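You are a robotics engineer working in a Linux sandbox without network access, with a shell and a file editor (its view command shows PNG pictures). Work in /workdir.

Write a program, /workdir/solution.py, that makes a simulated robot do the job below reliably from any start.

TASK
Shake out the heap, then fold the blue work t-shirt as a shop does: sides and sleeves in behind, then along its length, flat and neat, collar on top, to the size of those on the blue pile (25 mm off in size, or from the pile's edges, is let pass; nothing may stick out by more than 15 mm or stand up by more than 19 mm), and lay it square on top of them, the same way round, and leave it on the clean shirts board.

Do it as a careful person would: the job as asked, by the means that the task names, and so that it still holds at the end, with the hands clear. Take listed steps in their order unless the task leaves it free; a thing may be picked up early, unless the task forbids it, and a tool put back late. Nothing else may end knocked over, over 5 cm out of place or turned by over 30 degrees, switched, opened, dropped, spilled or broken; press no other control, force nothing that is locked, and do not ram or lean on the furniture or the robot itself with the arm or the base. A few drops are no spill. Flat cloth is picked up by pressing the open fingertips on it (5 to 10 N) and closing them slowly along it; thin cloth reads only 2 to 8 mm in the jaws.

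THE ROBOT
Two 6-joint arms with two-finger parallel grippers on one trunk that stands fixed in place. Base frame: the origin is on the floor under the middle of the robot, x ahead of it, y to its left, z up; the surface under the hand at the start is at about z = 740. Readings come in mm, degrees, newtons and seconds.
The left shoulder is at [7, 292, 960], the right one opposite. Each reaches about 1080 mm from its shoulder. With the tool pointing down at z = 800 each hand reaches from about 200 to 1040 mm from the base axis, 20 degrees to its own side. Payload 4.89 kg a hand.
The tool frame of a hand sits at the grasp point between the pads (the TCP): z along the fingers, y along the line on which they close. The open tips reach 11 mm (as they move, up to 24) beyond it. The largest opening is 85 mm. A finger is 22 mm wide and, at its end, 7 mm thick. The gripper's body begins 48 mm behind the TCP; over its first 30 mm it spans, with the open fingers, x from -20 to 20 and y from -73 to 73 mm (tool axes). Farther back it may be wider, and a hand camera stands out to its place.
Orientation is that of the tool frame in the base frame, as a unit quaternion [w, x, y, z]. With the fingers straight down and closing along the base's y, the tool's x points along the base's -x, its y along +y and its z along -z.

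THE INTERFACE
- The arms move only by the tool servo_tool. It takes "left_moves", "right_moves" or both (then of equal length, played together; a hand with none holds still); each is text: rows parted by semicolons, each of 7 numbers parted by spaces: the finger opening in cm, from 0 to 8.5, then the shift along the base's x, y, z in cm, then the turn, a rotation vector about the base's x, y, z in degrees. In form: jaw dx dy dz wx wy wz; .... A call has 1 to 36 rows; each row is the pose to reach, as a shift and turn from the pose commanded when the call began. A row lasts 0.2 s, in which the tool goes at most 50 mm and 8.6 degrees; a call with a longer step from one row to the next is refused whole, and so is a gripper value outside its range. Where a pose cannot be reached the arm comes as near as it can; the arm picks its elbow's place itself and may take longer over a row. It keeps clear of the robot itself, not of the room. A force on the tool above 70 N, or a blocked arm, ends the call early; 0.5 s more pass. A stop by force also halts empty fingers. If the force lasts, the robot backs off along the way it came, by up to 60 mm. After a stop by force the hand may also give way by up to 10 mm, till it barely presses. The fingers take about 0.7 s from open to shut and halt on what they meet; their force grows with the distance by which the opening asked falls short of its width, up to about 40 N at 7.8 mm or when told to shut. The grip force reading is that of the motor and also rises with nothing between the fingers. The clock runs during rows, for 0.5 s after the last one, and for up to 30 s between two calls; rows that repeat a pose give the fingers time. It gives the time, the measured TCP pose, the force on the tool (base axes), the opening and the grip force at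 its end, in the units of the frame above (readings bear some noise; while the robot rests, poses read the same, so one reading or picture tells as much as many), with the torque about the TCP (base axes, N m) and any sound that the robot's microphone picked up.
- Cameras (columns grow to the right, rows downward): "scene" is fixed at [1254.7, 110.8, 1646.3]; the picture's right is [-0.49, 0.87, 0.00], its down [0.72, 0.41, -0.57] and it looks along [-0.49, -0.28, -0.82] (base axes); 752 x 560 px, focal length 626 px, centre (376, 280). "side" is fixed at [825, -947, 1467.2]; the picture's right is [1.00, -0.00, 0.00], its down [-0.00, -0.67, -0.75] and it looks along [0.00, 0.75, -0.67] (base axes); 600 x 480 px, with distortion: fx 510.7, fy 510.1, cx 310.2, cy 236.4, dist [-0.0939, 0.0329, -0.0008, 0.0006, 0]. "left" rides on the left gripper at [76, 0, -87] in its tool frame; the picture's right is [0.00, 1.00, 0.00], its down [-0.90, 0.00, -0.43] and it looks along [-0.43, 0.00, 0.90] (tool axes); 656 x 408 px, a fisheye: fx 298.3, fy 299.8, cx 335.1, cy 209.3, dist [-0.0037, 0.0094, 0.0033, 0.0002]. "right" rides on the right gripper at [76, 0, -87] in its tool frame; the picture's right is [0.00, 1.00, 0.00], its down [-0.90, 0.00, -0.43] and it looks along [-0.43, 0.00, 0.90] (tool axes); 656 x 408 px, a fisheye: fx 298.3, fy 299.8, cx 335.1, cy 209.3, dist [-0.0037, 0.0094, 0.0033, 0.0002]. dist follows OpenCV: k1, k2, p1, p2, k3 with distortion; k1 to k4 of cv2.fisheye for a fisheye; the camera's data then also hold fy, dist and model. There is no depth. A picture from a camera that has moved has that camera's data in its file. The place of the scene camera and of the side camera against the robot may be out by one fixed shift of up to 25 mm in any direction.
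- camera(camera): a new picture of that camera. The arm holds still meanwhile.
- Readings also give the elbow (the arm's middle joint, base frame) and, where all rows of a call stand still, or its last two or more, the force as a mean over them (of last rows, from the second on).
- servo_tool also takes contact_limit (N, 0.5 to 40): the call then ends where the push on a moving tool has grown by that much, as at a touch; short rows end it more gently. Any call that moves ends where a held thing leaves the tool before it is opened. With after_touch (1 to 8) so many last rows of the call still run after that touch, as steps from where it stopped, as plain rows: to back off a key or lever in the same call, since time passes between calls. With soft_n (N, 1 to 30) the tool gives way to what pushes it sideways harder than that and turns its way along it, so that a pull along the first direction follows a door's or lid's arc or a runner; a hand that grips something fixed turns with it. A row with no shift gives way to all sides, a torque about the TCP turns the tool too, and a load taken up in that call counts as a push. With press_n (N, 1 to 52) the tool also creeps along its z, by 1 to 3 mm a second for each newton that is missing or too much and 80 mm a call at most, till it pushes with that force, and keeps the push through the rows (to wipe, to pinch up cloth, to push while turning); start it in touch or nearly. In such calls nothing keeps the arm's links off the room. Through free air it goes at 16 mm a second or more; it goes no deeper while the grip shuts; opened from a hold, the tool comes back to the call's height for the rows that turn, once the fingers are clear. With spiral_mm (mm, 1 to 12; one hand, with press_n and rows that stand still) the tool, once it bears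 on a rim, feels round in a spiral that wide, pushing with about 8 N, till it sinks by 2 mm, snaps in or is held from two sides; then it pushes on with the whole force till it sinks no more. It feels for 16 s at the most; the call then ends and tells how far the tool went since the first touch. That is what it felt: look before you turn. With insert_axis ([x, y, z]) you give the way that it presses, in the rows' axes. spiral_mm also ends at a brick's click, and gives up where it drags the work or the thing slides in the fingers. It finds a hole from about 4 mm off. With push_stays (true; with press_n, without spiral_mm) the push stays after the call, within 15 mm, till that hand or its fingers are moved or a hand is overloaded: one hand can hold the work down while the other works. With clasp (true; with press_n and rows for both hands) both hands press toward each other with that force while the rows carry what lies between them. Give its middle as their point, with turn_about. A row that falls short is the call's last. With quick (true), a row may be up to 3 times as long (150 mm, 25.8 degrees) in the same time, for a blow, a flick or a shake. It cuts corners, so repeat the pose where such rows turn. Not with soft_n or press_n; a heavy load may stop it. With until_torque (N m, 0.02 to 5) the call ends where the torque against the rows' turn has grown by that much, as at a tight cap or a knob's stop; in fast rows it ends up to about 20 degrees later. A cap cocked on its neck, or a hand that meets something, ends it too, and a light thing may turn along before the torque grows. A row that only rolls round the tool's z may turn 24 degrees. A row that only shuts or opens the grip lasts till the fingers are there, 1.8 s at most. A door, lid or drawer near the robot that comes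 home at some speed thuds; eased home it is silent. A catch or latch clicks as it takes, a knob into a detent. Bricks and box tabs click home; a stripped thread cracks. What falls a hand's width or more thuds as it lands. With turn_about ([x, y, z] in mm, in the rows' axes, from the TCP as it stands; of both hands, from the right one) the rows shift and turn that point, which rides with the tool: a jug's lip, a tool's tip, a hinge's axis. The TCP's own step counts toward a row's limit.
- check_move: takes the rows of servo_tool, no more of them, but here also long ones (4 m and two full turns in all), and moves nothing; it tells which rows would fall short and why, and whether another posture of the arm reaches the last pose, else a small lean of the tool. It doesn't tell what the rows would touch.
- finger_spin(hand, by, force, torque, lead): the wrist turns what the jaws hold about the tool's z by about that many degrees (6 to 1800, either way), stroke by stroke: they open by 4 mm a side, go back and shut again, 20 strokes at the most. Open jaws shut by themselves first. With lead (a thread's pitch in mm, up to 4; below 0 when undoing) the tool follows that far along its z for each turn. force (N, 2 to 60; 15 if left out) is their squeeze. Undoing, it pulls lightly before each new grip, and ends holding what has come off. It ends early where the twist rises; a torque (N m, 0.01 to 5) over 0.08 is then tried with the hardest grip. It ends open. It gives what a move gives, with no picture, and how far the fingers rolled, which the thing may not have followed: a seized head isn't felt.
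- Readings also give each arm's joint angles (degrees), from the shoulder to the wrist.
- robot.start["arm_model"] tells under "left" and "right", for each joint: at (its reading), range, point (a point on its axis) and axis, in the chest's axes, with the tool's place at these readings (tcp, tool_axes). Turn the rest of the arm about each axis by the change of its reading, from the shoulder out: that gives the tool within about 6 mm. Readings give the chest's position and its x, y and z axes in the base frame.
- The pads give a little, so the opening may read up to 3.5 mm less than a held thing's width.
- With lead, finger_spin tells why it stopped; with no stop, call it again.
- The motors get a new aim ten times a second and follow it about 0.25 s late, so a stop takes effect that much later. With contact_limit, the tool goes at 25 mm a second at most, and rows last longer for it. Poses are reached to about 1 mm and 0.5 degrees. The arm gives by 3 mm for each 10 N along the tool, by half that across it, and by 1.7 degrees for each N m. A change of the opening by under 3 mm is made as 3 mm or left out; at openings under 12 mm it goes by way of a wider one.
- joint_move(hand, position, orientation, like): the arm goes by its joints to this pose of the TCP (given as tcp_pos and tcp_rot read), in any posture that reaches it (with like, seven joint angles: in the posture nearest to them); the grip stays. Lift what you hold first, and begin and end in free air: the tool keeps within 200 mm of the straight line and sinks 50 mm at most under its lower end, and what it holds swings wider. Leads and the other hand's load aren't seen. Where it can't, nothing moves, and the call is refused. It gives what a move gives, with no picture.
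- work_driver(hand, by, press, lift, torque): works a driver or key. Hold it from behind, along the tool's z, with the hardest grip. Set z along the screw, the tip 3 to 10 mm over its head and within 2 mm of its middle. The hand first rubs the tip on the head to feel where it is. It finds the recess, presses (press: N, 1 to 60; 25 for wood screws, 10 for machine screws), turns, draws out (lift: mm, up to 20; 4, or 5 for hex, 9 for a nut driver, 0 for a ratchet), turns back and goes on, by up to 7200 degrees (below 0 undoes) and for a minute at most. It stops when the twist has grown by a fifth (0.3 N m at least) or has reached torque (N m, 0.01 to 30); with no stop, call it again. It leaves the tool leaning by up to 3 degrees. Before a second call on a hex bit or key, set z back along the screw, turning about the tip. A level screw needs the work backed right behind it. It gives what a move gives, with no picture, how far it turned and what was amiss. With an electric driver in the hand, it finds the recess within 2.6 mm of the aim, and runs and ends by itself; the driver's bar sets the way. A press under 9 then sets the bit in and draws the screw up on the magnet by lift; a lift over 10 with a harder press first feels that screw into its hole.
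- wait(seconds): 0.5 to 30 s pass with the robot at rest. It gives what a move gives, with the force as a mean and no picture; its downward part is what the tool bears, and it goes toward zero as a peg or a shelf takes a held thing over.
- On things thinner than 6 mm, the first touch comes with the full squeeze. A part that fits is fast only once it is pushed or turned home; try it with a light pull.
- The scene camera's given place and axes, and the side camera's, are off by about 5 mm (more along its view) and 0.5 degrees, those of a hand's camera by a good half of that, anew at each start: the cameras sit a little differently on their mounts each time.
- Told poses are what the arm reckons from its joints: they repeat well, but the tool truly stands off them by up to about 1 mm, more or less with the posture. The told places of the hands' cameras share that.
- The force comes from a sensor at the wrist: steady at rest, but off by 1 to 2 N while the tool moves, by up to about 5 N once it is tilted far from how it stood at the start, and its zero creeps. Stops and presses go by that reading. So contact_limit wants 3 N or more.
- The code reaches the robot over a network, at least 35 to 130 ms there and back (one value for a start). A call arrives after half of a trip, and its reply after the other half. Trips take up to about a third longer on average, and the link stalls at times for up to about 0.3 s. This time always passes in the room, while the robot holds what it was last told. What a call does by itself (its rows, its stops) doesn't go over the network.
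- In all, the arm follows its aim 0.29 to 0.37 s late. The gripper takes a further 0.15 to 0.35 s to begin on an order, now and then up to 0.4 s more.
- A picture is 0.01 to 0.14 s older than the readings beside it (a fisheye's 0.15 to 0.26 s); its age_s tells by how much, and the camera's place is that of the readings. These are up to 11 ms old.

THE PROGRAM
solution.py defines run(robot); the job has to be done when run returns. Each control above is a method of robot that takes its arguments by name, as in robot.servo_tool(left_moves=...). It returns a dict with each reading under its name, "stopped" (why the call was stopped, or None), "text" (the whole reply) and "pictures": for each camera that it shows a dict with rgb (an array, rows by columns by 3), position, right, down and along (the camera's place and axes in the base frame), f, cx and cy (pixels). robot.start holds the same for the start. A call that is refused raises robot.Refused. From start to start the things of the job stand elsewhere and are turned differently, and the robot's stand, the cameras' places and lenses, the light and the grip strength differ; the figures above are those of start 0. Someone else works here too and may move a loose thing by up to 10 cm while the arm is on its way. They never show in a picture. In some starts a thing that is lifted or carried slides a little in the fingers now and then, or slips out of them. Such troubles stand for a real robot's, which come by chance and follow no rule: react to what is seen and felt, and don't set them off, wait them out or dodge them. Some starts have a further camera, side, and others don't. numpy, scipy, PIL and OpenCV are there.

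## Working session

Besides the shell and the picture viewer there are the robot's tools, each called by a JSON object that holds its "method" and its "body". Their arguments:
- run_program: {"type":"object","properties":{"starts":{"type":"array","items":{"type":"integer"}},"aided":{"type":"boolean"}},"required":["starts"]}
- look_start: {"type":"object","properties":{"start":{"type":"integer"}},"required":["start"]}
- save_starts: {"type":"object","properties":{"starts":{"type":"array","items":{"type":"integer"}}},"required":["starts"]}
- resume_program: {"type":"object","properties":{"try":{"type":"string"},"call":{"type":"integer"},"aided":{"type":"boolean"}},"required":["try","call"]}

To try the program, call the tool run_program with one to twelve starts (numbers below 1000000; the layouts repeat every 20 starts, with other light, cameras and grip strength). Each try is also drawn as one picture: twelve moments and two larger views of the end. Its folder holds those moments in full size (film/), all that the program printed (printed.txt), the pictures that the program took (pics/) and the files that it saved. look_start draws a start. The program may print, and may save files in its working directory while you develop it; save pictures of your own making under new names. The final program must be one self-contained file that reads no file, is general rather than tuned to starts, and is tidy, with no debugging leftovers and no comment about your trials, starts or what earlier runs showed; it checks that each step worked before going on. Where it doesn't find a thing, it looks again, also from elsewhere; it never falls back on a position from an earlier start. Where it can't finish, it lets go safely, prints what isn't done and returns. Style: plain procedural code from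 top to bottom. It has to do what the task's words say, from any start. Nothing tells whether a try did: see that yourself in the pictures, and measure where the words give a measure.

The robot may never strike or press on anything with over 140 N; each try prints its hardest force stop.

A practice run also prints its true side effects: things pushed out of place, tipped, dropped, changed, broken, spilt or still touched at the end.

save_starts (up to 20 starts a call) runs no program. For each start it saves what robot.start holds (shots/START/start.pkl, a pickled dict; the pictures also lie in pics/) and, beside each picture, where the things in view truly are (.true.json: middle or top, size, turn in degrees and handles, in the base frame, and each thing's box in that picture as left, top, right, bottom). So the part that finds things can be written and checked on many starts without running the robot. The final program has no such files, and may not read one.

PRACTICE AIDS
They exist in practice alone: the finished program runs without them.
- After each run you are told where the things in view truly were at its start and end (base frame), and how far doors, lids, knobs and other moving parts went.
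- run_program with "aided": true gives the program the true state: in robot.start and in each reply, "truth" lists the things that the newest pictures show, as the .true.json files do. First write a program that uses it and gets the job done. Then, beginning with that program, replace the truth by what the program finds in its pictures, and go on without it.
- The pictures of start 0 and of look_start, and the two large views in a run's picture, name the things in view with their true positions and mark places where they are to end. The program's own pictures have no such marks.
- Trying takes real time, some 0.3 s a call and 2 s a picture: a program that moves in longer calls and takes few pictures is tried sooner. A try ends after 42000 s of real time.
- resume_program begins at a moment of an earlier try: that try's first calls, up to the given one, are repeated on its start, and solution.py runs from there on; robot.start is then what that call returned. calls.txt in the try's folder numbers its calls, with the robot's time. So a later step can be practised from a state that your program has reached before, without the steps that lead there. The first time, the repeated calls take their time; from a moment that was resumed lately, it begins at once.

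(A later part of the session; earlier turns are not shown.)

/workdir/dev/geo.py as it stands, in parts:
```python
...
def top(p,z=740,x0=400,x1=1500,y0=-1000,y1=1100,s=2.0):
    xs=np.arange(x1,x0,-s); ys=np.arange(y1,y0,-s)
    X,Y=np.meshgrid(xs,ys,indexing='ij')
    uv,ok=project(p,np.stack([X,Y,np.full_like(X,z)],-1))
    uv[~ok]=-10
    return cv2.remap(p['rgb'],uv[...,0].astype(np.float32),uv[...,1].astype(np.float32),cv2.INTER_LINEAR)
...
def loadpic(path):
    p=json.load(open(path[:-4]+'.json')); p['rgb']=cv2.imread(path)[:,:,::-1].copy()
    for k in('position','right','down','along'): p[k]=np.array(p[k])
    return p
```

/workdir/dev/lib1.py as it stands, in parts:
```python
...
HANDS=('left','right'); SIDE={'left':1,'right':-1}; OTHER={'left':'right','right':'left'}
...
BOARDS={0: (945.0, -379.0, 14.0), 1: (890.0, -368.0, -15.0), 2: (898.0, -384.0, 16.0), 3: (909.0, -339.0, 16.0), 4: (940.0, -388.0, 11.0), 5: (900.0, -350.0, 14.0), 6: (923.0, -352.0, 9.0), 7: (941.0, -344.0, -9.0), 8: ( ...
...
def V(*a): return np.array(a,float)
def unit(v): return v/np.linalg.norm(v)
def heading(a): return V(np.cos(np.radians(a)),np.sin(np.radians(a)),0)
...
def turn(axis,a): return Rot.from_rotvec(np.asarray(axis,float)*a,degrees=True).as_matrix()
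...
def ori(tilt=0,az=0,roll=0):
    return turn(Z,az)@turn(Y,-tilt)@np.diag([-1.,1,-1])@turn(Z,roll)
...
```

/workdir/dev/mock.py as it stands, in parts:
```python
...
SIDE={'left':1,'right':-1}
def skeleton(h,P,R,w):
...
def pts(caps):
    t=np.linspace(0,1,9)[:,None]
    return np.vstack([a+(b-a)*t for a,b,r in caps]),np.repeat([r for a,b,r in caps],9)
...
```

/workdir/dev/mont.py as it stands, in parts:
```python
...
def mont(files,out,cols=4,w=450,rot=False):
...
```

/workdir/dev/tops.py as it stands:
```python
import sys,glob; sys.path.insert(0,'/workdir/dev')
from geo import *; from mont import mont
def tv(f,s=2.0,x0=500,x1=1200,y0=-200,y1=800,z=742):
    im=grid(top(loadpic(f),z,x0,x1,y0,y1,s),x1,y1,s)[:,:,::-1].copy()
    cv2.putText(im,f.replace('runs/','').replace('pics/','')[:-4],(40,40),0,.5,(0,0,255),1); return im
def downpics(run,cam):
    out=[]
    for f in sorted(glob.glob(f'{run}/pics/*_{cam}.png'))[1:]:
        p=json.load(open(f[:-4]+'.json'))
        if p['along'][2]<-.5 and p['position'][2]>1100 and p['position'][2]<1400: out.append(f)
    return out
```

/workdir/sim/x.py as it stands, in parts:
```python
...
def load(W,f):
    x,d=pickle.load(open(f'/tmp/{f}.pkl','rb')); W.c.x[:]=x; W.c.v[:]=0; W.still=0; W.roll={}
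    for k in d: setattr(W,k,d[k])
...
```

```bash
cd /workdir; ls runs/006_start0 runs/006_start0/pics | head -100; cat runs/006_start0/log.txt
```

```text
runs/006_start0:
calls.txt
film
film.png
log.txt
pics
printed.txt
solution.py

runs/006_start0/pics:
000_left.json
000_left.png
000_right.json
000_right.png
000_scene.json
000_scene.png
000_side.json
000_side.png
007_right.json
007_right.png
009_right.json
009_right.png
011_right.json
011_right.png
014_right.json
014_right.png
019_left.json
019_left.png
021_left.json
021_left.png
024_left.json
024_left.png
027_left.json
027_left.png
031_left.json
031_left.png
032_right.json
032_right.png
033_scene.json
033_scene.png
034_side.json
034_side.png
038_right.json
038_right.png
039_left.json
039_left.png
040_scene.json
040_scene.png
041_side.json
041_side.png
044_right.json
044_right.png
048_right.json
048_right.png
053_left.json
053_left.png
054_right.json
054_right.png
055_scene.json
055_scene.png
056_side.json
056_side.png
063_left.json
063_left.png
064_right.json
064_right.png
065_scene.json
065_scene.png
066_side.json
066_side.png
start 0 06:50:15
  1 [   88s t=3.5] down l:[827,52,853] F[0,0,0] w35.6 g0.0 r:[564,-110,931] F[-6,6,1] w85.3 g0.1
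       T [[917,45,743],[813,19,742],[904,162,752],[892,-22,741],[714,69,744]] 0.12 864.0
  2 [  283s t=6.0] jaws l:[826,52,853] F[0,0,0] w4.7 g39.6 r:[565,-110,930] F[-6,6,1] w85.3 g0.0
       T [[917,45,743],[813,19,742],[903,162,752],[892,-22,741],[714,69,744]] 0.12 864.0
  3 [  436s t=9.1] lift l:[580,151,1550] F[3,2,-6] w4.7 g39.9 r:[565,-110,930] F[-6,6,1] w85.3 g0.0
       T [[710,172,1325],[635,254,1264],[536,165,1098],[639,105,1180],[536,107,1189]] 0.09 1572.0
  4 [  544s t=11.4] shake l:[580,150,1549] F[3,2,-5] w4.7 g40.0 r:[565,-110,930] F[-5,7,1] w85.3 g0.1
       T [[706,192,1321],[610,240,1259],[583,148,1089],[669,106,1175],[557,105,1181]] 0.08 1570.0
  5 [  552s t=11.4] snap right l:[580,150,1549] F[3,2,-5] w4.7 g40.0 r:[565,-110,930] F[-5,7,1] w85.3 g0.1
       T [[706,192,1321],[610,240,1259],[583,148,1089],[669,106,1175],[557,105,1181]] 0.08 1570.0
  6 [  623s t=13.4] near l:[580,150,1549] F[3,1,-5] w4.7 g40.2 r:[491,56,1114] F[-6,6,1] w85.3 g0.1
       T [[704,191,1320],[608,239,1259],[578,149,1089],[666,104,1174],[552,105,1181]] 0.09 1570.0
  7 [  628s t=13.4] snap right l:[580,150,1549] F[3,1,-5] w4.7 g40.2 r:[491,56,1114] F[-6,6,1] w85.3 g0.1
       T [[704,191,1320],[608,239,1259],[578,149,1089],[666,104,1174],[552,105,1181]] 0.09 1570.0
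tip 2 [ 578.  149. 1089.]
  8 [  676s t=15.0] reach l:[580,150,1549] F[4,2,-6] w4.7 g39.6 r:[582,153,1114] F[-5,7,1] w85.3 g0.1
       T [[703,190,1319],[610,238,1259],[578,152,1089],[666,102,1174],[551,107,1181]] 0.09 1570.0
  9 [  680s t=15.0] snap right l:[580,150,1549] F[4,2,-6] w4.7 g39.6 r:[582,153,1114] F[-5,7,1] w85.3 g0.1
       T [[703,190,1319],[610,238,1259],[578,152,1089],[666,102,1174],[551,107,1181]] 0.09 1570.0
 10 [  808s t=18.3] jaws l:[580,150,1549] F[3,2,-5] w4.7 g39.8 r:[582,153,1114] F[-6,6,1] w2.5 g39.5
       T [[703,191,1319],[607,240,1259],[572,144,1089],[665,102,1174],[552,98,1182]] 0.08 1570.0
 11 [  814s t=18.3] snap right l:[580,150,1549] F[3,2,-5] w4.7 g39.8 r:[582,153,1114] F[-6,6,1] w2.5 g39.5
       T [[703,191,1319],[607,240,1259],[572,144,1089],[665,102,1174],[552,98,1182]] 0.08 1570.0
 12 [ 1019s t=22.3] swap l:[560,306,1250] F[2,1,-3] w85.3 g0.0 r:[580,-150,1799] F[-7,7,1] w2.5 g40.1
       T [[584,-39,1066],[568,-155,1291],[573,-150,1772],[671,-121,1170],[574,-209,1510]] 0.08 1828.0
 13 [ 1106s t=24.4] shake l:[560,307,1250] F[3,1,-3] w85.3 g0.0 r:[580,-150,1801] F[-7,6,0] w2.5 g39.7
       T [[536,-160,1065],[539,-222,1303],[573,-150,1773],[645,-148,1169],[580,-200,1509]] 0.06 1829.0
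 14 [ 1201s t=26.7] look l:[565,110,929] F[2,2,-4] w85.3 g0.0 r:[580,-150,1800] F[-7,6,1] w2.5 g39.8
       T [[556,-92,1063],[534,-178,1296],[573,-150,1773],[660,-112,1171],[579,-196,1508]] 0.07 1829.0
 15 [ 1206s t=26.7] snap left l:[565,110,929] F[2,2,-4] w85.3 g0.0 r:[580,-150,1800] F[-7,6,1] w2.5 g39.8
       T [[556,-92,1063],[534,-178,1296],[573,-150,1773],[660,-112,1171],[579,-196,1508]] 0.07 1829.0
 16 [ 1281s t=28.6] near l:[464,0,1088] F[3,2,-4] w85.3 g0.1 r:[580,-150,1800] F[-6,7,1] w2.5 g39.7
       T [[551,-110,1062],[539,-192,1297],[573,-150,1773],[655,-121,1170],[577,-190,1507]] 0.06 1829.0
 17 [ 1285s t=28.6] snap left l:[464,0,1088] F[3,2,-4] w85.3 g0.1 r:[580,-150,1800] F[-6,7,1] w2.5 g39.7
       T [[551,-110,1062],[539,-192,1297],[573,-150,1773],[655,-121,1170],[577,-190,1507]] 0.06 1829.0
tip 0 [ 551. -110. 1062.]
 18 [ 1338s t=30.2] reach l:[555,-113,1087] F[2,3,-4] w85.3 g0.0 r:[580,-150,1800] F[-7,6,1] w2.5 g39.8
       T [[558,-113,1063],[539,-188,1297],[573,-150,1773],[658,-116,1171],[583,-194,1507]] 0.06 1829.0
 19 [ 1343s t=30.2] snap left l:[555,-113,1087] F[2,3,-4] w85.3 g0.0 r:[580,-150,1800] F[-7,6,1] w2.5 g39.8
       T [[558,-113,1063],[539,-188,1297],[573,-150,1773],[658,-116,1171],[583,-194,1507]] 0.06 1829.0
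 20 [ 1551s t=35.9] jaws l:[555,-113,1087] F[2,2,-4] w3.6 g8.0 r:[580,-150,1800] F[-7,6,1] w2.5 g39.7
       T [[560,-116,1062],[534,-189,1297],[573,-150,1773],[653,-119,1170],[587,-197,1507]] 0.06 1829.0
 21 [ 1557s t=35.9] snap left l:[555,-113,1087] F[2,2,-4] w3.6 g8.0 r:[580,-150,1800] F[-7,6,1] w2.5 g39.7
       T [[560,-116,1062],[534,-189,1297],[573,-150,1773],[653,-119,1170],[587,-197,1507]] 0.06 1829.0
 22 [ 1679s t=39.5] spread l:[560,589,1450] F[2,0,-3] w3.6 g8.9 r:[559,-100,1450] F[-5,5,2] w2.5 g39.3
       T [[557,591,1425],[567,321,1130],[539,-106,1431],[607,369,993],[584,23,1147]] 0.18 1479.0
 23 [ 1745s t=41.6] shake l:[560,590,1450] F[2,0,-4] w3.6 g8.4 r:[560,-100,1450] F[-5,5,1] w2.5 g39.9
       T [[557,591,1425],[573,320,1129],[539,-106,1431],[609,367,989],[584,21,1146]] 0.18 1478.0
 27 [ 1763s t=41.6] snap left right scene side l:[560,590,1450] F[2,0,-4] w3.6 g8.4 r:[560,-100,1450] F[-5,5,1] w2.5 g39.9
       T [[557,591,1425],[573,320,1129],[539,-106,1431],[609,367,989],[584,21,1146]] 0.18 1478.0
drop 461.0 D 689.5897354426525
 28 [ 1945s t=46.8] lay l:[990,559,850] F[2,1,-1] w3.6 g8.1 r:[990,-70,849] F[-3,2,1] w2.5 g39.8
       T [[977,558,829],[761,322,745],[965,-78,841],[640,367,741],[786,20,742]] 0.51 883.0
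 29 [ 2156s t=51.6] let go l:[990,560,851] F[1,0,-2] w3.6 g7.9 r:[600,200,1200] F[-1,1,0] w85.3 g0.1
       T [[977,558,830],[761,322,745],[992,-69,770],[640,367,741],[786,20,742]] 0.53 875.0
 33 [ 2177s t=51.6] snap right left scene side l:[990,560,851] F[1,0,-2] w3.6 g7.9 r:[600,200,1200] F[-1,1,0] w85.3 g0.1
       T [[977,558,830],[761,322,745],[992,-69,770],[640,367,741],[786,20,742]] 0.53 875.0
 34 [ 2264s t=54.0] over l:[990,560,851] F[1,0,-2] w3.6 g8.4 r:[710,212,833] F[1,0,0] w40.0 g0.0
       T [[977,558,830],[761,322,745],[992,-69,770],[640,367,741],[786,20,742]] 0.53 875.0
 35 [ 2368s t=56.0] down l:[990,559,851] F[2,1,-2] w3.6 g8.9 r:[710,214,765] F[0,-1,1] w40.0 g0.0
       T [[977,558,830],[761,322,745],[992,-69,770],[640,367,741],[786,20,742]] 0.53 875.0
 36 [ 2374s t=56.0] snap right l:[990,559,851] F[2,1,-2] w3.6 g8.9 r:[710,214,765] F[0,-1,1] w40.0 g0.0
       T [[977,558,830],[761,322,745],[992,-69,770],[640,367,741],[786,20,742]] 0.53 875.0
 37 [ 2765s t=64.3] jaws l:[990,559,851] F[2,1,-2] w3.6 g8.0 r:[710,214,766] F[1,0,7] w3.2 g12.1
       T [[977,558,830],[761,317,745],[976,-71,765],[639,349,742],[775,36,742]] 0.52 875.0
 38 [ 2807s t=65.4] raise l:[990,559,850] F[2,1,-2] w3.6 g7.9 r:[710,212,822] F[2,0,0] w3.2 g11.0
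       T [[977,558,830],[757,310,764],[969,-70,765],[638,333,743],[770,40,743]] 0.51 875.0
 39 [ 2812s t=65.4] snap right l:[990,559,850] F[2,1,-2] w3.6 g7.9 r:[710,212,822] F[2,0,0] w3.2 g11.0
       T [[977,558,830],[757,310,764],[969,-70,765],[638,333,743],[770,40,743]] 0.51 875.0
 40 [ 2964s t=69.8] side l:[601,677,1480] F[2,-8,-4] w3.2 g39.4 r:[599,42,1481] F[-3,11,1] w2.5 g8.9
       T [[598,679,1459],[668,488,1164],[676,183,948],[595,130,1359],[632,20,1285]] 0.12 1504.0
 41 [ 2999s t=70.9] taut l:[602,695,1481] F[2,-12,-4] w3.6 g39.9 r:[599,44,1481] F[-3,16,2] w2.5 g8.9
       T [[598,697,1459],[666,510,1165],[675,199,954],[595,136,1363],[630,31,1287]] 0.12 1506.0
 42 [ 3068s t=73.0] shake l:[602,695,1481] F[2,-12,-4] w3.6 g39.9 r:[599,44,1480] F[-4,15,1] w2.5 g9.4
       T [[599,697,1460],[683,535,1158],[676,200,954],[593,136,1363],[633,32,1287]] 0.12 1507.0
 46 [ 3087s t=73.0] snap left right scene side l:[602,695,1481] F[2,-12,-4] w3.6 g39.9 r:[599,44,1480] F[-4,15,1] w2.5 g9.4
       T [[599,697,1460],[683,535,1158],[676,200,954],[593,136,1363],[633,32,1287]] 0.12 1507.0
drop 322.0
 47 [ 3279s t=78.5] lay l:[958,688,766] F[-1,-22,23] w3.6 g39.7 r:[928,46,765] F[-5,12,0] w2.5 g8.8 the right forearm leant on something, up to 66 N hardest press of base, trunk or arm so far: 32 N stops so far: 1, the hardest at 70 N stopped in row 24 (left hand): the force on the tool passed its limit at 70 N (the readings are from after the stop); the commanded pose is now the measured one
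       T [[949,689,746],[769,570,742],[616,193,741],[862,144,752],[803,30,742]] 0.65 791.0
 48 [ 3314s t=79.5] lay again l:[961,685,763] F[0,-6,-6] w3.2 g40.3 r:[927,52,767] F[-3,13,3] w2.5 g9.5 the right forearm leant on something, up to 20 N hardest press of base, trunk or arm so far: 32 N stops so far: 2, the hardest at 70 N stopped in row 2 (left hand): the force on the tool passed its limit at 70 N (the readings are from after the stop); the commanded pose is now the measured one
       T [[952,686,744],[769,570,742],[616,193,741],[859,152,753],[805,31,742]] 0.65 789.0
 49 [ 3361s t=80.8] lay again again l:[1031,691,851] F[-1,-14,-2] w4.0 g39.6 r:[968,44,853] F[-3,18,2] w2.5 g8.9 hardest press of base, trunk or arm so far: 32 N stops so far: 2, the hardest at 70 N
       T [[1019,692,833],[824,574,742],[624,204,741],[929,146,764],[879,31,742]] 0.63 872.0
 50 [ 3418s t=84.7] let go l:[649,558,1249] F[0,0,-1] w85.3 g0.1 r:[651,93,1248] F[-1,0,0] w85.3 g0.0 hardest press of base, trunk or arm so far: 32 N stops so far: 2, the hardest at 70 N
       T [[1096,273,742],[887,544,742],[622,204,741],[901,106,747],[857,16,742]] 0.6 792.0
 54 [ 3425s t=84.7] snap left right scene side l:[649,558,1249] F[0,0,-1] w85.3 g0.1 r:[651,93,1248] F[-1,0,0] w85.3 g0.0 hardest press of base, trunk or arm so far: 32 N stops so far: 2, the hardest at 70 N
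       T [[1096,273,742],[887,544,742],[622,204,741],[901,106,747],[857,16,742]] 0.6 792.0
07:47:20
```

View /workdir/start0/pics/000_scene.png

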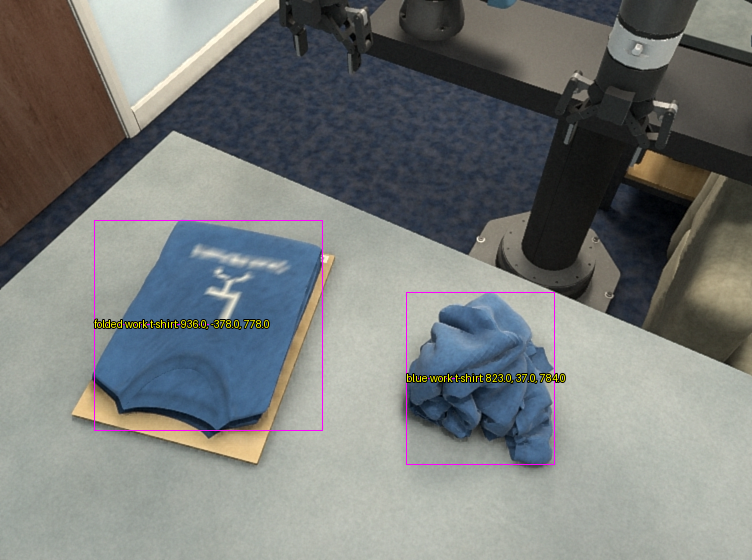

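```bash
cd /workdir; for k in 0 1 2 3 4 5 6 7 8 9 10 11; do echo "== $k"; sed -n 2,3p runs/006_start$k/log.txt | cut -c1-120; sed -n 8,9p runs/006_start$k/log.txt | cut -c1-120;  grep '^tip' runs/006_start$k/log.txt | tr '\n' ' '; echo; done; python3 - <<'E'
import sys; sys.path.insert(0,'/workdir/dev')
from tops import *
ims=[]
for k in range(12):
    for f in downpics(f'runs/006_start{k}','right')[:2]:
        ims.append(tv(f,s=2.5,x0=500,x1=1200,y0=-200,y1=800))
print(len(ims)); mont(ims,'v/m.png',5,400)
E
```

```text
== 0
  1 [   88s t=3.5] down l:[827,52,853] F[0,0,0] w35.6 g0.0 r:[564,-110,931] F[-6,6,1] w85.3 g0.1
       T [[917,45,743],[813,19,742],[904,162,752],[892,-22,741],[714,69,744]] 0.12 864.0
  4 [  544s t=11.4] shake l:[580,150,1549] F[3,2,-5] w4.7 g40.0 r:[565,-110,930] F[-5,7,1] w85.3 g0.1
       T [[706,192,1321],[610,240,1259],[583,148,1089],[669,106,1175],[557,105,1181]] 0.08 1570.0
tip 2 [ 578.  149. 1089.] tip 0 [ 551. -110. 1062.] 
== 1
  1 [  102s t=3.5] down l:[801,99,836] F[-1,0,0] w34.7 g0.0 r:[565,-110,930] F[-1,2,1] w85.1 g0.0
       T [[713,75,743],[817,101,741],[726,-42,752],[738,142,741],[916,51,744]] 0.12 861.0
  4 [  626s t=11.4] shake l:[580,150,1550] F[-5,2,-6] w2.8 g34.4 r:[565,-110,930] F[-2,2,2] w85.1 g0.0
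       T [[550,148,1194],[565,52,1158],[656,176,1092],[530,163,1156],[618,190,1177]] 0.09 1547.0
tip 2 [ 658.  174. 1092.] tip 0 [ 585. -159. 1067.] 
== 2
  1 [   83s t=3.7] down l:[819,4,852] F[0,0,1] w35.3 g0.1 r:[565,-110,930] F[1,-6,0] w85.2 g0.0
       T [[917,45,743],[813,19,742],[904,162,752],[892,-22,741],[714,69,744]] 0.12 869.0
  4 [  544s t=12.5] shake l:[580,150,1550] F[-2,-1,0] w1.9 g5.2 r:[565,-110,930] F[1,-6,0] w85.2 g0.1
       T [[663,155,1162],[586,215,1135],[538,137,1109],[721,159,1181],[580,74,1169]] 0.1 1555.0
tip 2 [ 537.  140. 1109.] tip 3 [ 650. -138. 1174.] 
== 3
  1 [   90s t=3.6] down l:[826,52,843] F[0,-1,0] w35.7 g0.2 r:[564,-110,930] F[-2,0,1] w85.2 g0.0
       T [[917,45,743],[813,19,742],[904,162,752],[892,-22,741],[714,69,744]] 0.12 864.0
  4 [  782s t=14.7] shake l:[580,150,1550] F[-1,-3,-3] w5.1 g21.1 r:[565,-110,930] F[-3,0,1] w85.2 g0.1
       T [[686,202,1308],[597,235,1254],[581,147,1089],[670,106,1173],[550,103,1181]] 0.08 1570.0
tip 2 [ 578.  147. 1089.] tip 0 [ 561.  -93. 1061.] 
== 4
  1 [   64s t=3.6] down l:[855,40,864] F[-2,0,0] w34.9 g0.1 r:[564,-110,930] F[1,-2,-2] w85.1 g0.0
       T [[917,45,743],[813,19,742],[904,162,752],[892,-22,741],[714,69,744]] 0.12 878.0
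  4 [  607s t=12.4] shake l:[580,151,1550] F[-2,-3,-3] w3.5 g31.2 r:[565,-110,930] F[1,-2,-2] w85.1 g0.1
       T [[710,114,1319],[671,224,1240],[564,147,1066],[649,78,1158],[601,123,1150]] 0.09 1557.0
tip 2 [ 561.  146. 1067.] tip 0 [ 548. -112. 1057.] 
== 5
  1 [  102s t=3.6] down l:[787,109,841] F[-1,-1,0] w34.8 g0.2 r:[564,-110,930] F[-12,5,4] w85.1 g0.0
       T [[713,75,743],[817,101,742],[726,-42,752],[738,142,741],[916,51,744]] 0.12 866.0
  4 [  545s t=12.0] shake l:[580,150,1550] F[-4,-6,-5] w1.9 g38.5 r:[565,-110,930] F[-12,5,4] w85.1 g0.0
       T [[559,162,1198],[537,70,1152],[670,116,1087],[566,183,1162],[652,171,1185]] 0.08 1546.0
tip 2 [ 667.  115. 1087.] tip 0 [ 628. -146. 1058.] 
== 6
  1 [   88s t=3.6] down l:[834,71,860] F[0,1,2] w34.8 g0.0 r:[564,-110,930] F[4,-3,3] w85.1 g0.0
       T [[713,75,743],[817,101,742],[726,-42,752],[738,142,741],[916,51,744]] 0.12 866.0
  4 [  547s t=11.6] shake l:[580,150,1549] F[0,0,-2] w3.5 g44.2 r:[565,-110,930] F[4,-3,3] w85.1 g0.0
       T [[556,88,1215],[628,77,1243],[676,194,1135],[538,188,1096],[627,171,1153]] 0.09 1560.0
tip 3 [ 543.  185. 1095.] tip 1 [ 560. -202. 1070.] 
== 7
  1 [   95s t=3.8] down l:[840,86,864] F[0,-1,2] w35.3 g0.1 r:[565,-110,930] F[-3,-2,0] w85.1 g0.1
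       T [[713,75,743],[817,101,742],[726,-42,752],[738,142,741],[916,51,744]] 0.12 869.0
  4 [  378s t=12.6] shake l:[580,150,1550] F[1,-1,5] w0.0 g0.1 r:[565,-110,930] F[-3,-2,0] w85.1 g0.0
       T [[713,75,743],[817,101,742],[727,-42,752],[738,142,741],[916,51,744]] 0.12 870.0
tip 3 [738. 142. 741.] tip 3 [738. 142. 741.] 
== 8
  1 [   75s t=3.8] down l:[833,116,861] F[1,0,0] w35.2 g0.0 r:[565,-110,930] F[-1,1,2] w85.2 g0.0
       T [[713,75,743],[817,101,742],[726,-42,752],[738,142,741],[916,51,744]] 0.12 871.0
  4 [  260s t=10.7] shake l:[580,150,1550] F[2,0,-1] w0.0 g28.6 r:[565,-110,930] F[-2,0,2] w85.2 g0.0
       T [[713,75,743],[817,101,742],[726,-42,752],[738,142,741],[916,51,744]] 0.12 871.0
tip 3 [738. 142. 741.] tip 3 [738. 142. 741.] tip 0 [ 644.  -57. 1126.] 
== 9
  1 [   79s t=3.5] down l:[773,83,851] F[0,0,1] w35.2 g0.0 r:[565,-110,930] F[4,1,-6] w85.2 g0.1
       T [[713,75,743],[817,101,742],[726,-42,752],[739,142,741],[916,51,744]] 0.12 874.0
  4 [  726s t=14.4] shake l:[579,150,1550] F[-2,-2,2] w2.4 g26.7 r:[565,-110,930] F[4,1,-6] w85.2 g0.1
       T [[519,158,1279],[542,69,1234],[618,205,1094],[528,207,1152],[616,133,1158]] 0.09 1562.0
tip 2 [ 616.  207. 1094.] tip 0 [ 596.  -62. 1063.] 
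== 10
  1 [   93s t=3.7] down l:[842,4,854] F[0,1,0] w34.6 g0.0 r:[564,-110,930] F[1,2,-1] w85.1 g0.1
       T [[917,45,743],[813,19,742],[904,162,752],[891,-22,741],[714,69,744]] 0.12 873.0
  4 [  557s t=12.7] shake l:[580,150,1550] F[2,6,-5] w2.0 g38.9 r:[565,-110,930] F[1,2,-1] w85.1 g0.0
       T [[674,164,1223],[596,234,1144],[557,96,1087],[703,162,1231],[618,105,1169]] 0.1 1570.0
tip 2 [ 557.   96. 1088.] tip 0 [ 565.  -87. 1079.] 
== 11
  1 [   84s t=3.6] down l:[801,3,849] F[1,0,0] w34.8 g0.0 r:[564,-110,930] F[0,0,2] w85.2 g0.0
       T [[917,45,743],[813,19,742],[904,162,752],[892,-22,741],[714,69,744]] 0.12 867.0
  4 [  486s t=10.8] shake l:[579,150,1550] F[1,1,-2] w2.0 g23.8 r:[565,-110,930] F[0,0,2] w85.2 g0.1
       T [[629,183,1132],[559,178,1168],[549,119,1159],[673,184,1123],[571,69,1213]] 0.08 1543.0
tip 3 [ 672.  180. 1122.] tip 2 [ 649. -158. 1064.] tip 1 [ 603. -152. 1063.] 
21
```

View /workdir/v/m.png

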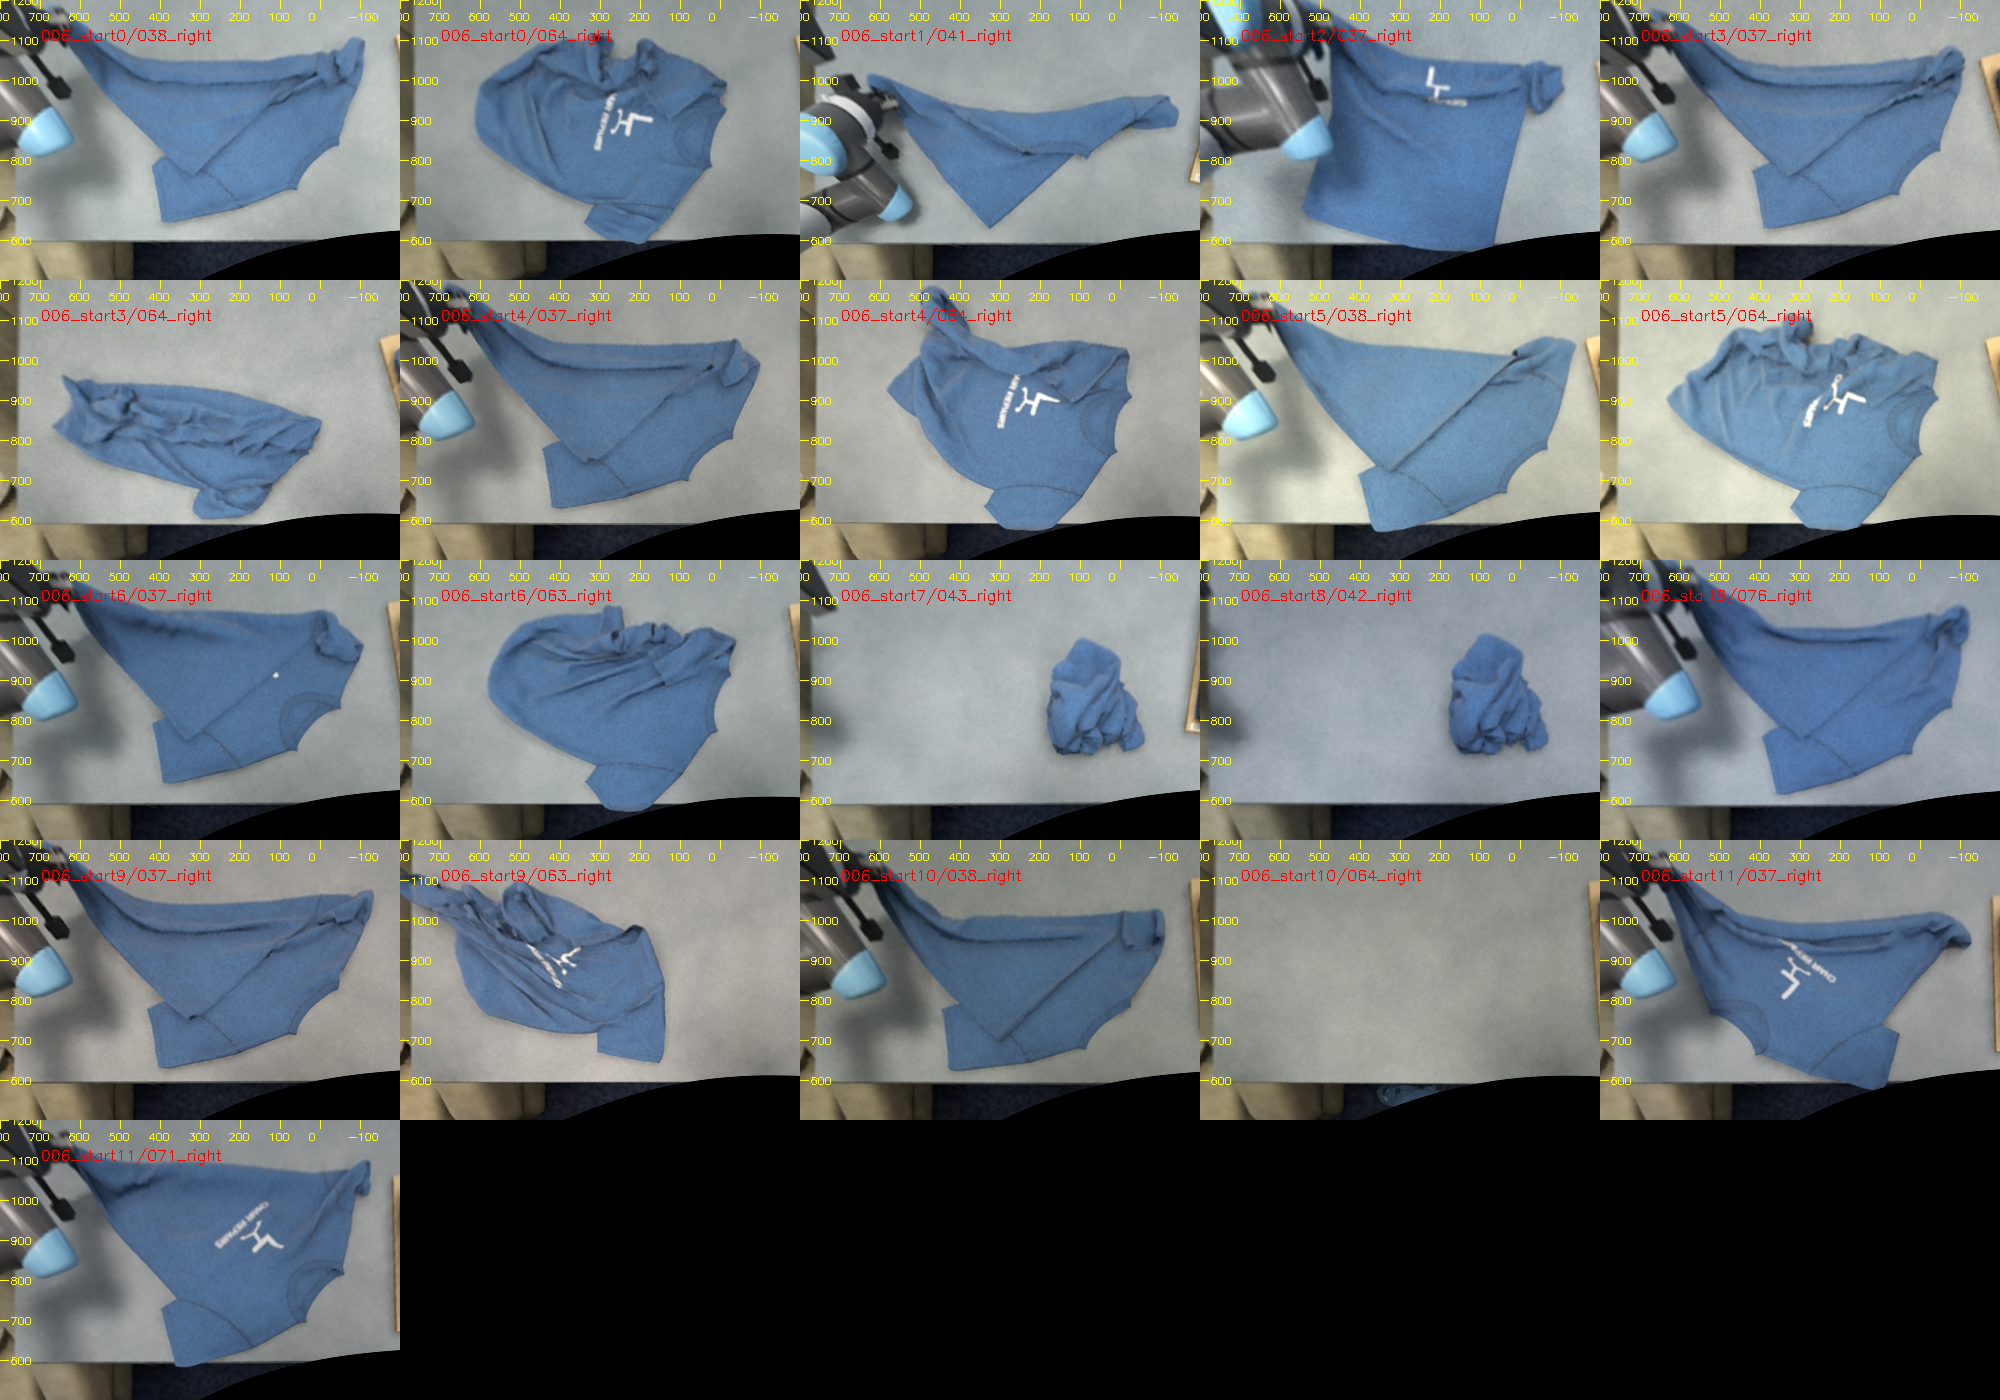

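```bash
cd /workdir; cat > /tmp/k1.py <<'E'
import sys; sys.path.insert(0,'/workdir/dev')
exec(open('/workdir/dev/lib1.py').read())
from mock import skeleton,pts
def lean(v): 
    a=np.hypot(*v); return turn(V(v[1],-v[0],0)/a,a) if a else np.eye(3)
def low(h,P,R,w=0):
    d,roll,bend,sh,caps=skeleton(h,P,R,w); c,r=pts(caps); gap=np.hypot(np.maximum(585-c[:,0],0),np.maximum(c[:,2]-740,0))-r
    return d,roll,gap[:-18].min(),gap[:-18].argmin()//9
print('clasp L')
for k,(x,y,a) in BOARDS.items():
    f,l=heading(a),heading(a+90); tip=V(x,y,745)-f*170+l*(150+11+12); out=[]
    for across in (0,10,15):
        for along in range(0,70,2):
            R=lean(-l*across)@lean(f*along)@ori(0,a-90); P=tip-24*R[:,2]; d,roll,g,i=low('left',P,R)
            if d<808: break
        out.append((across,along,round(g),i))
    print(k,tip.round(),out)
print('final lay')
def auto(h,tip,az,lim=808):
    o=unit((tip-V(60,SIDE[h]*420,0))*[1,1,0])
    for a in range(0,95):
        R=lean(o*a)@ori(0,az); P=tip-24*R[:,2]; d,roll,g,i=low(h,P,R)
        if d<lim: return a,round(roll),round(g)
    return None
for yaw in (0,10,20,30):
  for over in (0,40):
    f,l=heading(yaw),heading(yaw+90)
    cx=590-over+195*f[0]+150*f[1]; cy=-85-195*f[1]-150*f[0]; c=V(cx,cy,788)
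    r=[]
    for h in HANDS:
        r.append([auto(h,c+f*(178+15-s)+l*SIDE[h]*127+Z*(372+15-s*.97),yaw+90) for s in(0,100,200,370)])
    print(yaw,over,c.round(),r)
E
python3 /tmp/k1.py
```

```text
clasp LTraceback (most recent call last):
  File "/tmp/k1.py", line 14, in <module>
    R=lean(-l*across)@lean(f*along)@ori(0,a-90); P=tip-24*R[:,2]; d,roll,g,i=low('left',P,R)
      ~~~~^^^^^^^^^^^
  File "/tmp/k1.py", line 5, in lean
    a=np.hypot(*v); return turn(V(v[1],-v[0],0)/a,a) if a else np.eye(3)
TypeError: return arrays must be of ArrayType
```

```bash
cd /workdir; sed -i 's/np.hypot(\*v)/np.hypot(v[0],v[1])/' /tmp/k1.py; python3 /tmp/k1.py
```

```text
clasp L
0 [ 738. -252.  745.] [(0, 18, 54, np.int64(6)), (10, 0, 71, np.int64(6)), (15, 0, 69, np.int64(6))]
1 [ 771. -157.  745.] [(0, 0, 72, np.int64(6)), (10, 0, 71, np.int64(6)), (15, 0, 69, np.int64(6))]
2 [ 687. -265.  745.] [(0, 6, 67, np.int64(6)), (10, 0, 71, np.int64(6)), (15, 0, 69, np.int64(6))]
3 [ 698. -220.  745.] [(0, 0, 72, np.int64(6)), (10, 0, 71, np.int64(6)), (15, 0, 69, np.int64(6))]
4 [ 740. -251.  745.] [(0, 16, 56, np.int64(6)), (10, 2, 69, np.int64(6)), (15, 0, 69, np.int64(6))]
5 [ 693. -223.  745.] [(0, 0, 72, np.int64(6)), (10, 0, 71, np.int64(6)), (15, 0, 69, np.int64(6))]
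6 [ 728. -208.  745.] [(0, 2, 70, np.int64(6)), (10, 0, 71, np.int64(6)), (15, 0, 69, np.int64(6))]
7 [ 800. -147.  745.] [(0, 4, 69, np.int64(6)), (10, 0, 71, np.int64(6)), (15, 0, 69, np.int64(6))]
8 [ 662. -286.  745.] [(0, 6, 67, np.int64(6)), (10, 0, 71, np.int64(6)), (15, 0, 69, np.int64(6))]
9 [ 789. -233.  745.] [(0, 18, 54, np.int64(6)), (10, 12, 60, np.int64(6)), (15, 8, 62, np.int64(6))]
10 [ 736. -178.  745.] [(0, 0, 72, np.int64(6)), (10, 0, 71, np.int64(6)), (15, 0, 69, np.int64(6))]
11 [ 691. -169.  745.] [(0, 0, 72, np.int64(6)), (10, 0, 71, np.int64(6)), (15, 0, 69, np.int64(6))]
12 [ 728. -303.  745.] [(0, 34, 32, np.int64(6)), (10, 14, 57, np.int64(6)), (15, 6, 64, np.int64(6))]
13 [ 746. -250.  745.] [(0, 12, 61, np.int64(6)), (10, 6, 66, np.int64(6)), (15, 2, 67, np.int64(6))]
14 [ 758. -214.  745.] [(0, 8, 65, np.int64(6)), (10, 2, 69, np.int64(6)), (15, 0, 69, np.int64(6))]
15 [ 665. -203.  745.] [(0, 0, 72, np.int64(6)), (10, 0, 71, np.int64(6)), (15, 0, 69, np.int64(6))]
16 [ 731. -136.  745.] [(0, 0, 72, np.int64(6)), (10, 0, 71, np.int64(6)), (15, 0, 69, np.int64(6))]
17 [ 778. -198.  745.] [(0, 8, 65, np.int64(6)), (10, 2, 69, np.int64(6)), (15, 0, 69, np.int64(6))]
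18 [ 744. -173.  745.] [(0, 0, 72, np.int64(6)), (10, 0, 71, np.int64(6)), (15, 0, 69, np.int64(6))]
19 [ 776. -180.  745.] [(0, 6, 67, np.int64(6)), (10, 0, 71, np.int64(6)), (15, 0, 69, np.int64(6))]
final lay
0 0 [ 785. -235.  788.] [[(62, -115, 387), (29, -115, 376), (5, -117, 305), (0, -124, 143)], [(28, -95, 438), (0, -95, 405), (0, -96, 308), (0, -98, 143)]]
0 40 [ 745. -235.  788.] [[(50, -115, 426), (22, -116, 385), (0, -119, 308), (0, -126, 143)], [(21, -95, 447), (0, -96, 405), (0, -96, 308), (0, -99, 143)]]
10 0 [ 808. -267.  788.] [[(61, -125, 390), (31, -126, 376), (10, -129, 301), (0, -137, 143)], [(36, -104, 425), (8, -106, 398), (0, -108, 308), (0, -113, 143)]]
10 40 [ 768. -267.  788.] [[(50, -125, 429), (24, -127, 384), (4, -131, 306), (0, -139, 143)], [(28, -105, 434), (1, -106, 404), (0, -109, 308), (0, -114, 143)]]
20 0 [ 825. -293.  788.] [[(56, -135, 404), (31, -137, 379), (13, -141, 301), (0, -151, 143)], [(42, -113, 412), (14, -116, 392), (0, -119, 308), (0, -127, 143)]]
20 40 [ 785. -293.  788.] [[(47, -135, 441), (24, -138, 387), (7, -143, 305), (0, -153, 143)], [(34, -114, 429), (7, -117, 399), (0, -120, 308), (0, -128, 143)]]
30 0 [ 834. -312.  788.] [[(50, -145, 429), (30, -148, 384), (15, -153, 301), (0, -163, 143)], [(46, -121, 405), (18, -126, 388), (0, -130, 308), (0, -139, 143)]]
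30 40 [ 794. -312.  788.] [[(41, -145, 451), (23, -149, 391), (9, -155, 305), (0, -165, 143)], [(37, -122, 422), (11, -126, 396), (0, -130, 308), (0, -140, 143)]]
```

```bash
cd /workdir; cat > /tmp/c1.py <<'E'
import sys,glob; sys.path.insert(0,'/workdir/dev')
from tops import *
ims=[]
for k,n in [(0,38),(4,37),(5,64),(6,37),(8,76),(11,37),(2,37),(9,63)]:
    p=loadpic(f'runs/006_start{k}/pics/{n:03d}_right.png'); t=top(p,742,500,1250,-300,760,2.5).astype(np.float32)
    v=t[:250].reshape(-1,3); v=v[(v.min(1)>90)&(np.ptp(v,axis=1)<.25*v.max(1))]; tab=np.median(v,0); n=t/tab
    r=(n[...,2]-n[...,0])/(n[...,2]+n[...,0]+.1); m=r>.25
    print(k,tab,'shirt',np.percentile(n[130:200,200:280][m[130:200,200:280]],[5,50,95],axis=0).round(2).tolist())
    cap=m[80:200,:70]&(n[80:200,:70,1]>.9)
    if cap.any(): print('   cap',np.percentile(n[80:200,:70][cap],[5,50,95],axis=0).round(2).tolist())
    ims.append(cv2.applyColorMap(np.clip((r+.1)*400,0,255).astype(np.uint8),cv2.COLORMAP_TURBO))
    ims.append(cv2.applyColorMap(np.clip(n[...,1]*170,0,255).astype(np.uint8),cv2.COLORMAP_TURBO))
mont(ims,'v/m.png',4,424)
E
python3 /tmp/c1.py; python3 -c "
import pickle; s=pickle.load(open('/workdir/shots/0/start.pkl','rb')); print(s.keys()); print({k:v for k,v in s['pictures']['left'].items() if k!='rgb'}); print(s['text'][:1500])"
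```

```text
0 [168. 176. 174.] shirt [[0.52, 0.68, 0.91], [0.57, 0.76, 1.01], [0.61, 0.81, 1.06]]
4 [151. 153. 149.] shirt [[0.5, 0.67, 0.9], [0.58, 0.76, 1.01], [0.6, 0.81, 1.07]]
5 [198. 201. 185.] shirt [[0.49, 0.65, 0.88], [0.57, 0.75, 0.99], [0.6, 0.79, 1.04]]
6 [145. 151. 151.] shirt [[0.5, 0.66, 0.89], [0.56, 0.75, 1.0], [0.59, 0.78, 1.04]]
8 [146. 155. 165.] shirt [[0.51, 0.69, 0.93], [0.56, 0.75, 1.01], [0.59, 0.79, 1.05]]
11 [144. 147. 148.] shirt [[0.44, 0.59, 0.82], [0.56, 0.76, 1.0], [0.6, 0.8, 1.05]]
2 [159. 171. 175.] shirt [[0.52, 0.69, 0.93], [0.55, 0.74, 0.99], [0.58, 0.78, 1.03]]
9 [163. 161. 156.] shirt [[0.47, 0.63, 0.86], [0.55, 0.73, 0.99], [0.58, 0.77, 1.04]]
dict_keys(['stopped', 'text', 't', 'left_tcp_pos', 'left_tcp_rot', 'left_wrist_force', 'left_ft_torque', 'left_width', 'left_finger_force', 'left_joint angles', 'left_elbow', 'right_tcp_pos', 'right_tcp_rot', 'right_wrist_force', 'right_ft_torque', 'right_width', 'right_finger_force', 'right_joint angles', 'right_elbow', 'chest position', 'chest axes', 'pictures', 'arm_model'])
{'position': array([ 479.1,   69.2, 1124.6]), 'right': array([-4.e-04,  1.e+00, -8.e-04]), 'down': array([9.028e-01, 8.000e-04, 4.300e-01]), 'along': array([ 4.300e-01, -5.000e-04, -9.028e-01]), 'f': 298.3, 'cx': 335.1, 'cy': 209.3, 'fy': 299.8, 'dist': array([-0.0037,  0.0094,  0.0033,  0.0002]), 'model': 'fisheye', 'age_s': 0.19}
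t: 0.0
left_tcp_pos: [556.0, 69.5, 1037.8]
left_tcp_rot: [0.0, 0.0, 1.0, 0.0]
left_wrist_force: [0.0, 0.0, 0.0]
left_ft_torque: [0.0, 0.0, 0.0]
left_width: 85.3
left_finger_force: 0.2
left_joint angles: [22.5, 15.1, 0.0, 88.2, 103.3, 90.0, 22.5]
left_elbow: [159.9, 370.9, 1370.1]
right_tcp_pos: [586.9, -357.5, 1053.6]
right_tcp_rot: [0.0, 0.0, 1.0, -0.001]
right_wrist_force: [0.0, 0.0, 0.0]
right_ft_torque: [0.0, 0.0, 0.0]
right_width: 85.3
right_finger_force: 0.0
right_joint angles: [-7.8, 4.2, 0.0, 98.8, 103.0, 90.1, -7.8]
right_elbow: [91.9, -417.2, 1384.1]
chest position: [-0.1, -0.1, 960.1]
chest axes: [[1.0, 0.0, 0.0], [0.0, 1.0, 0.0], [0.0, 0.0, 1.0]]
```

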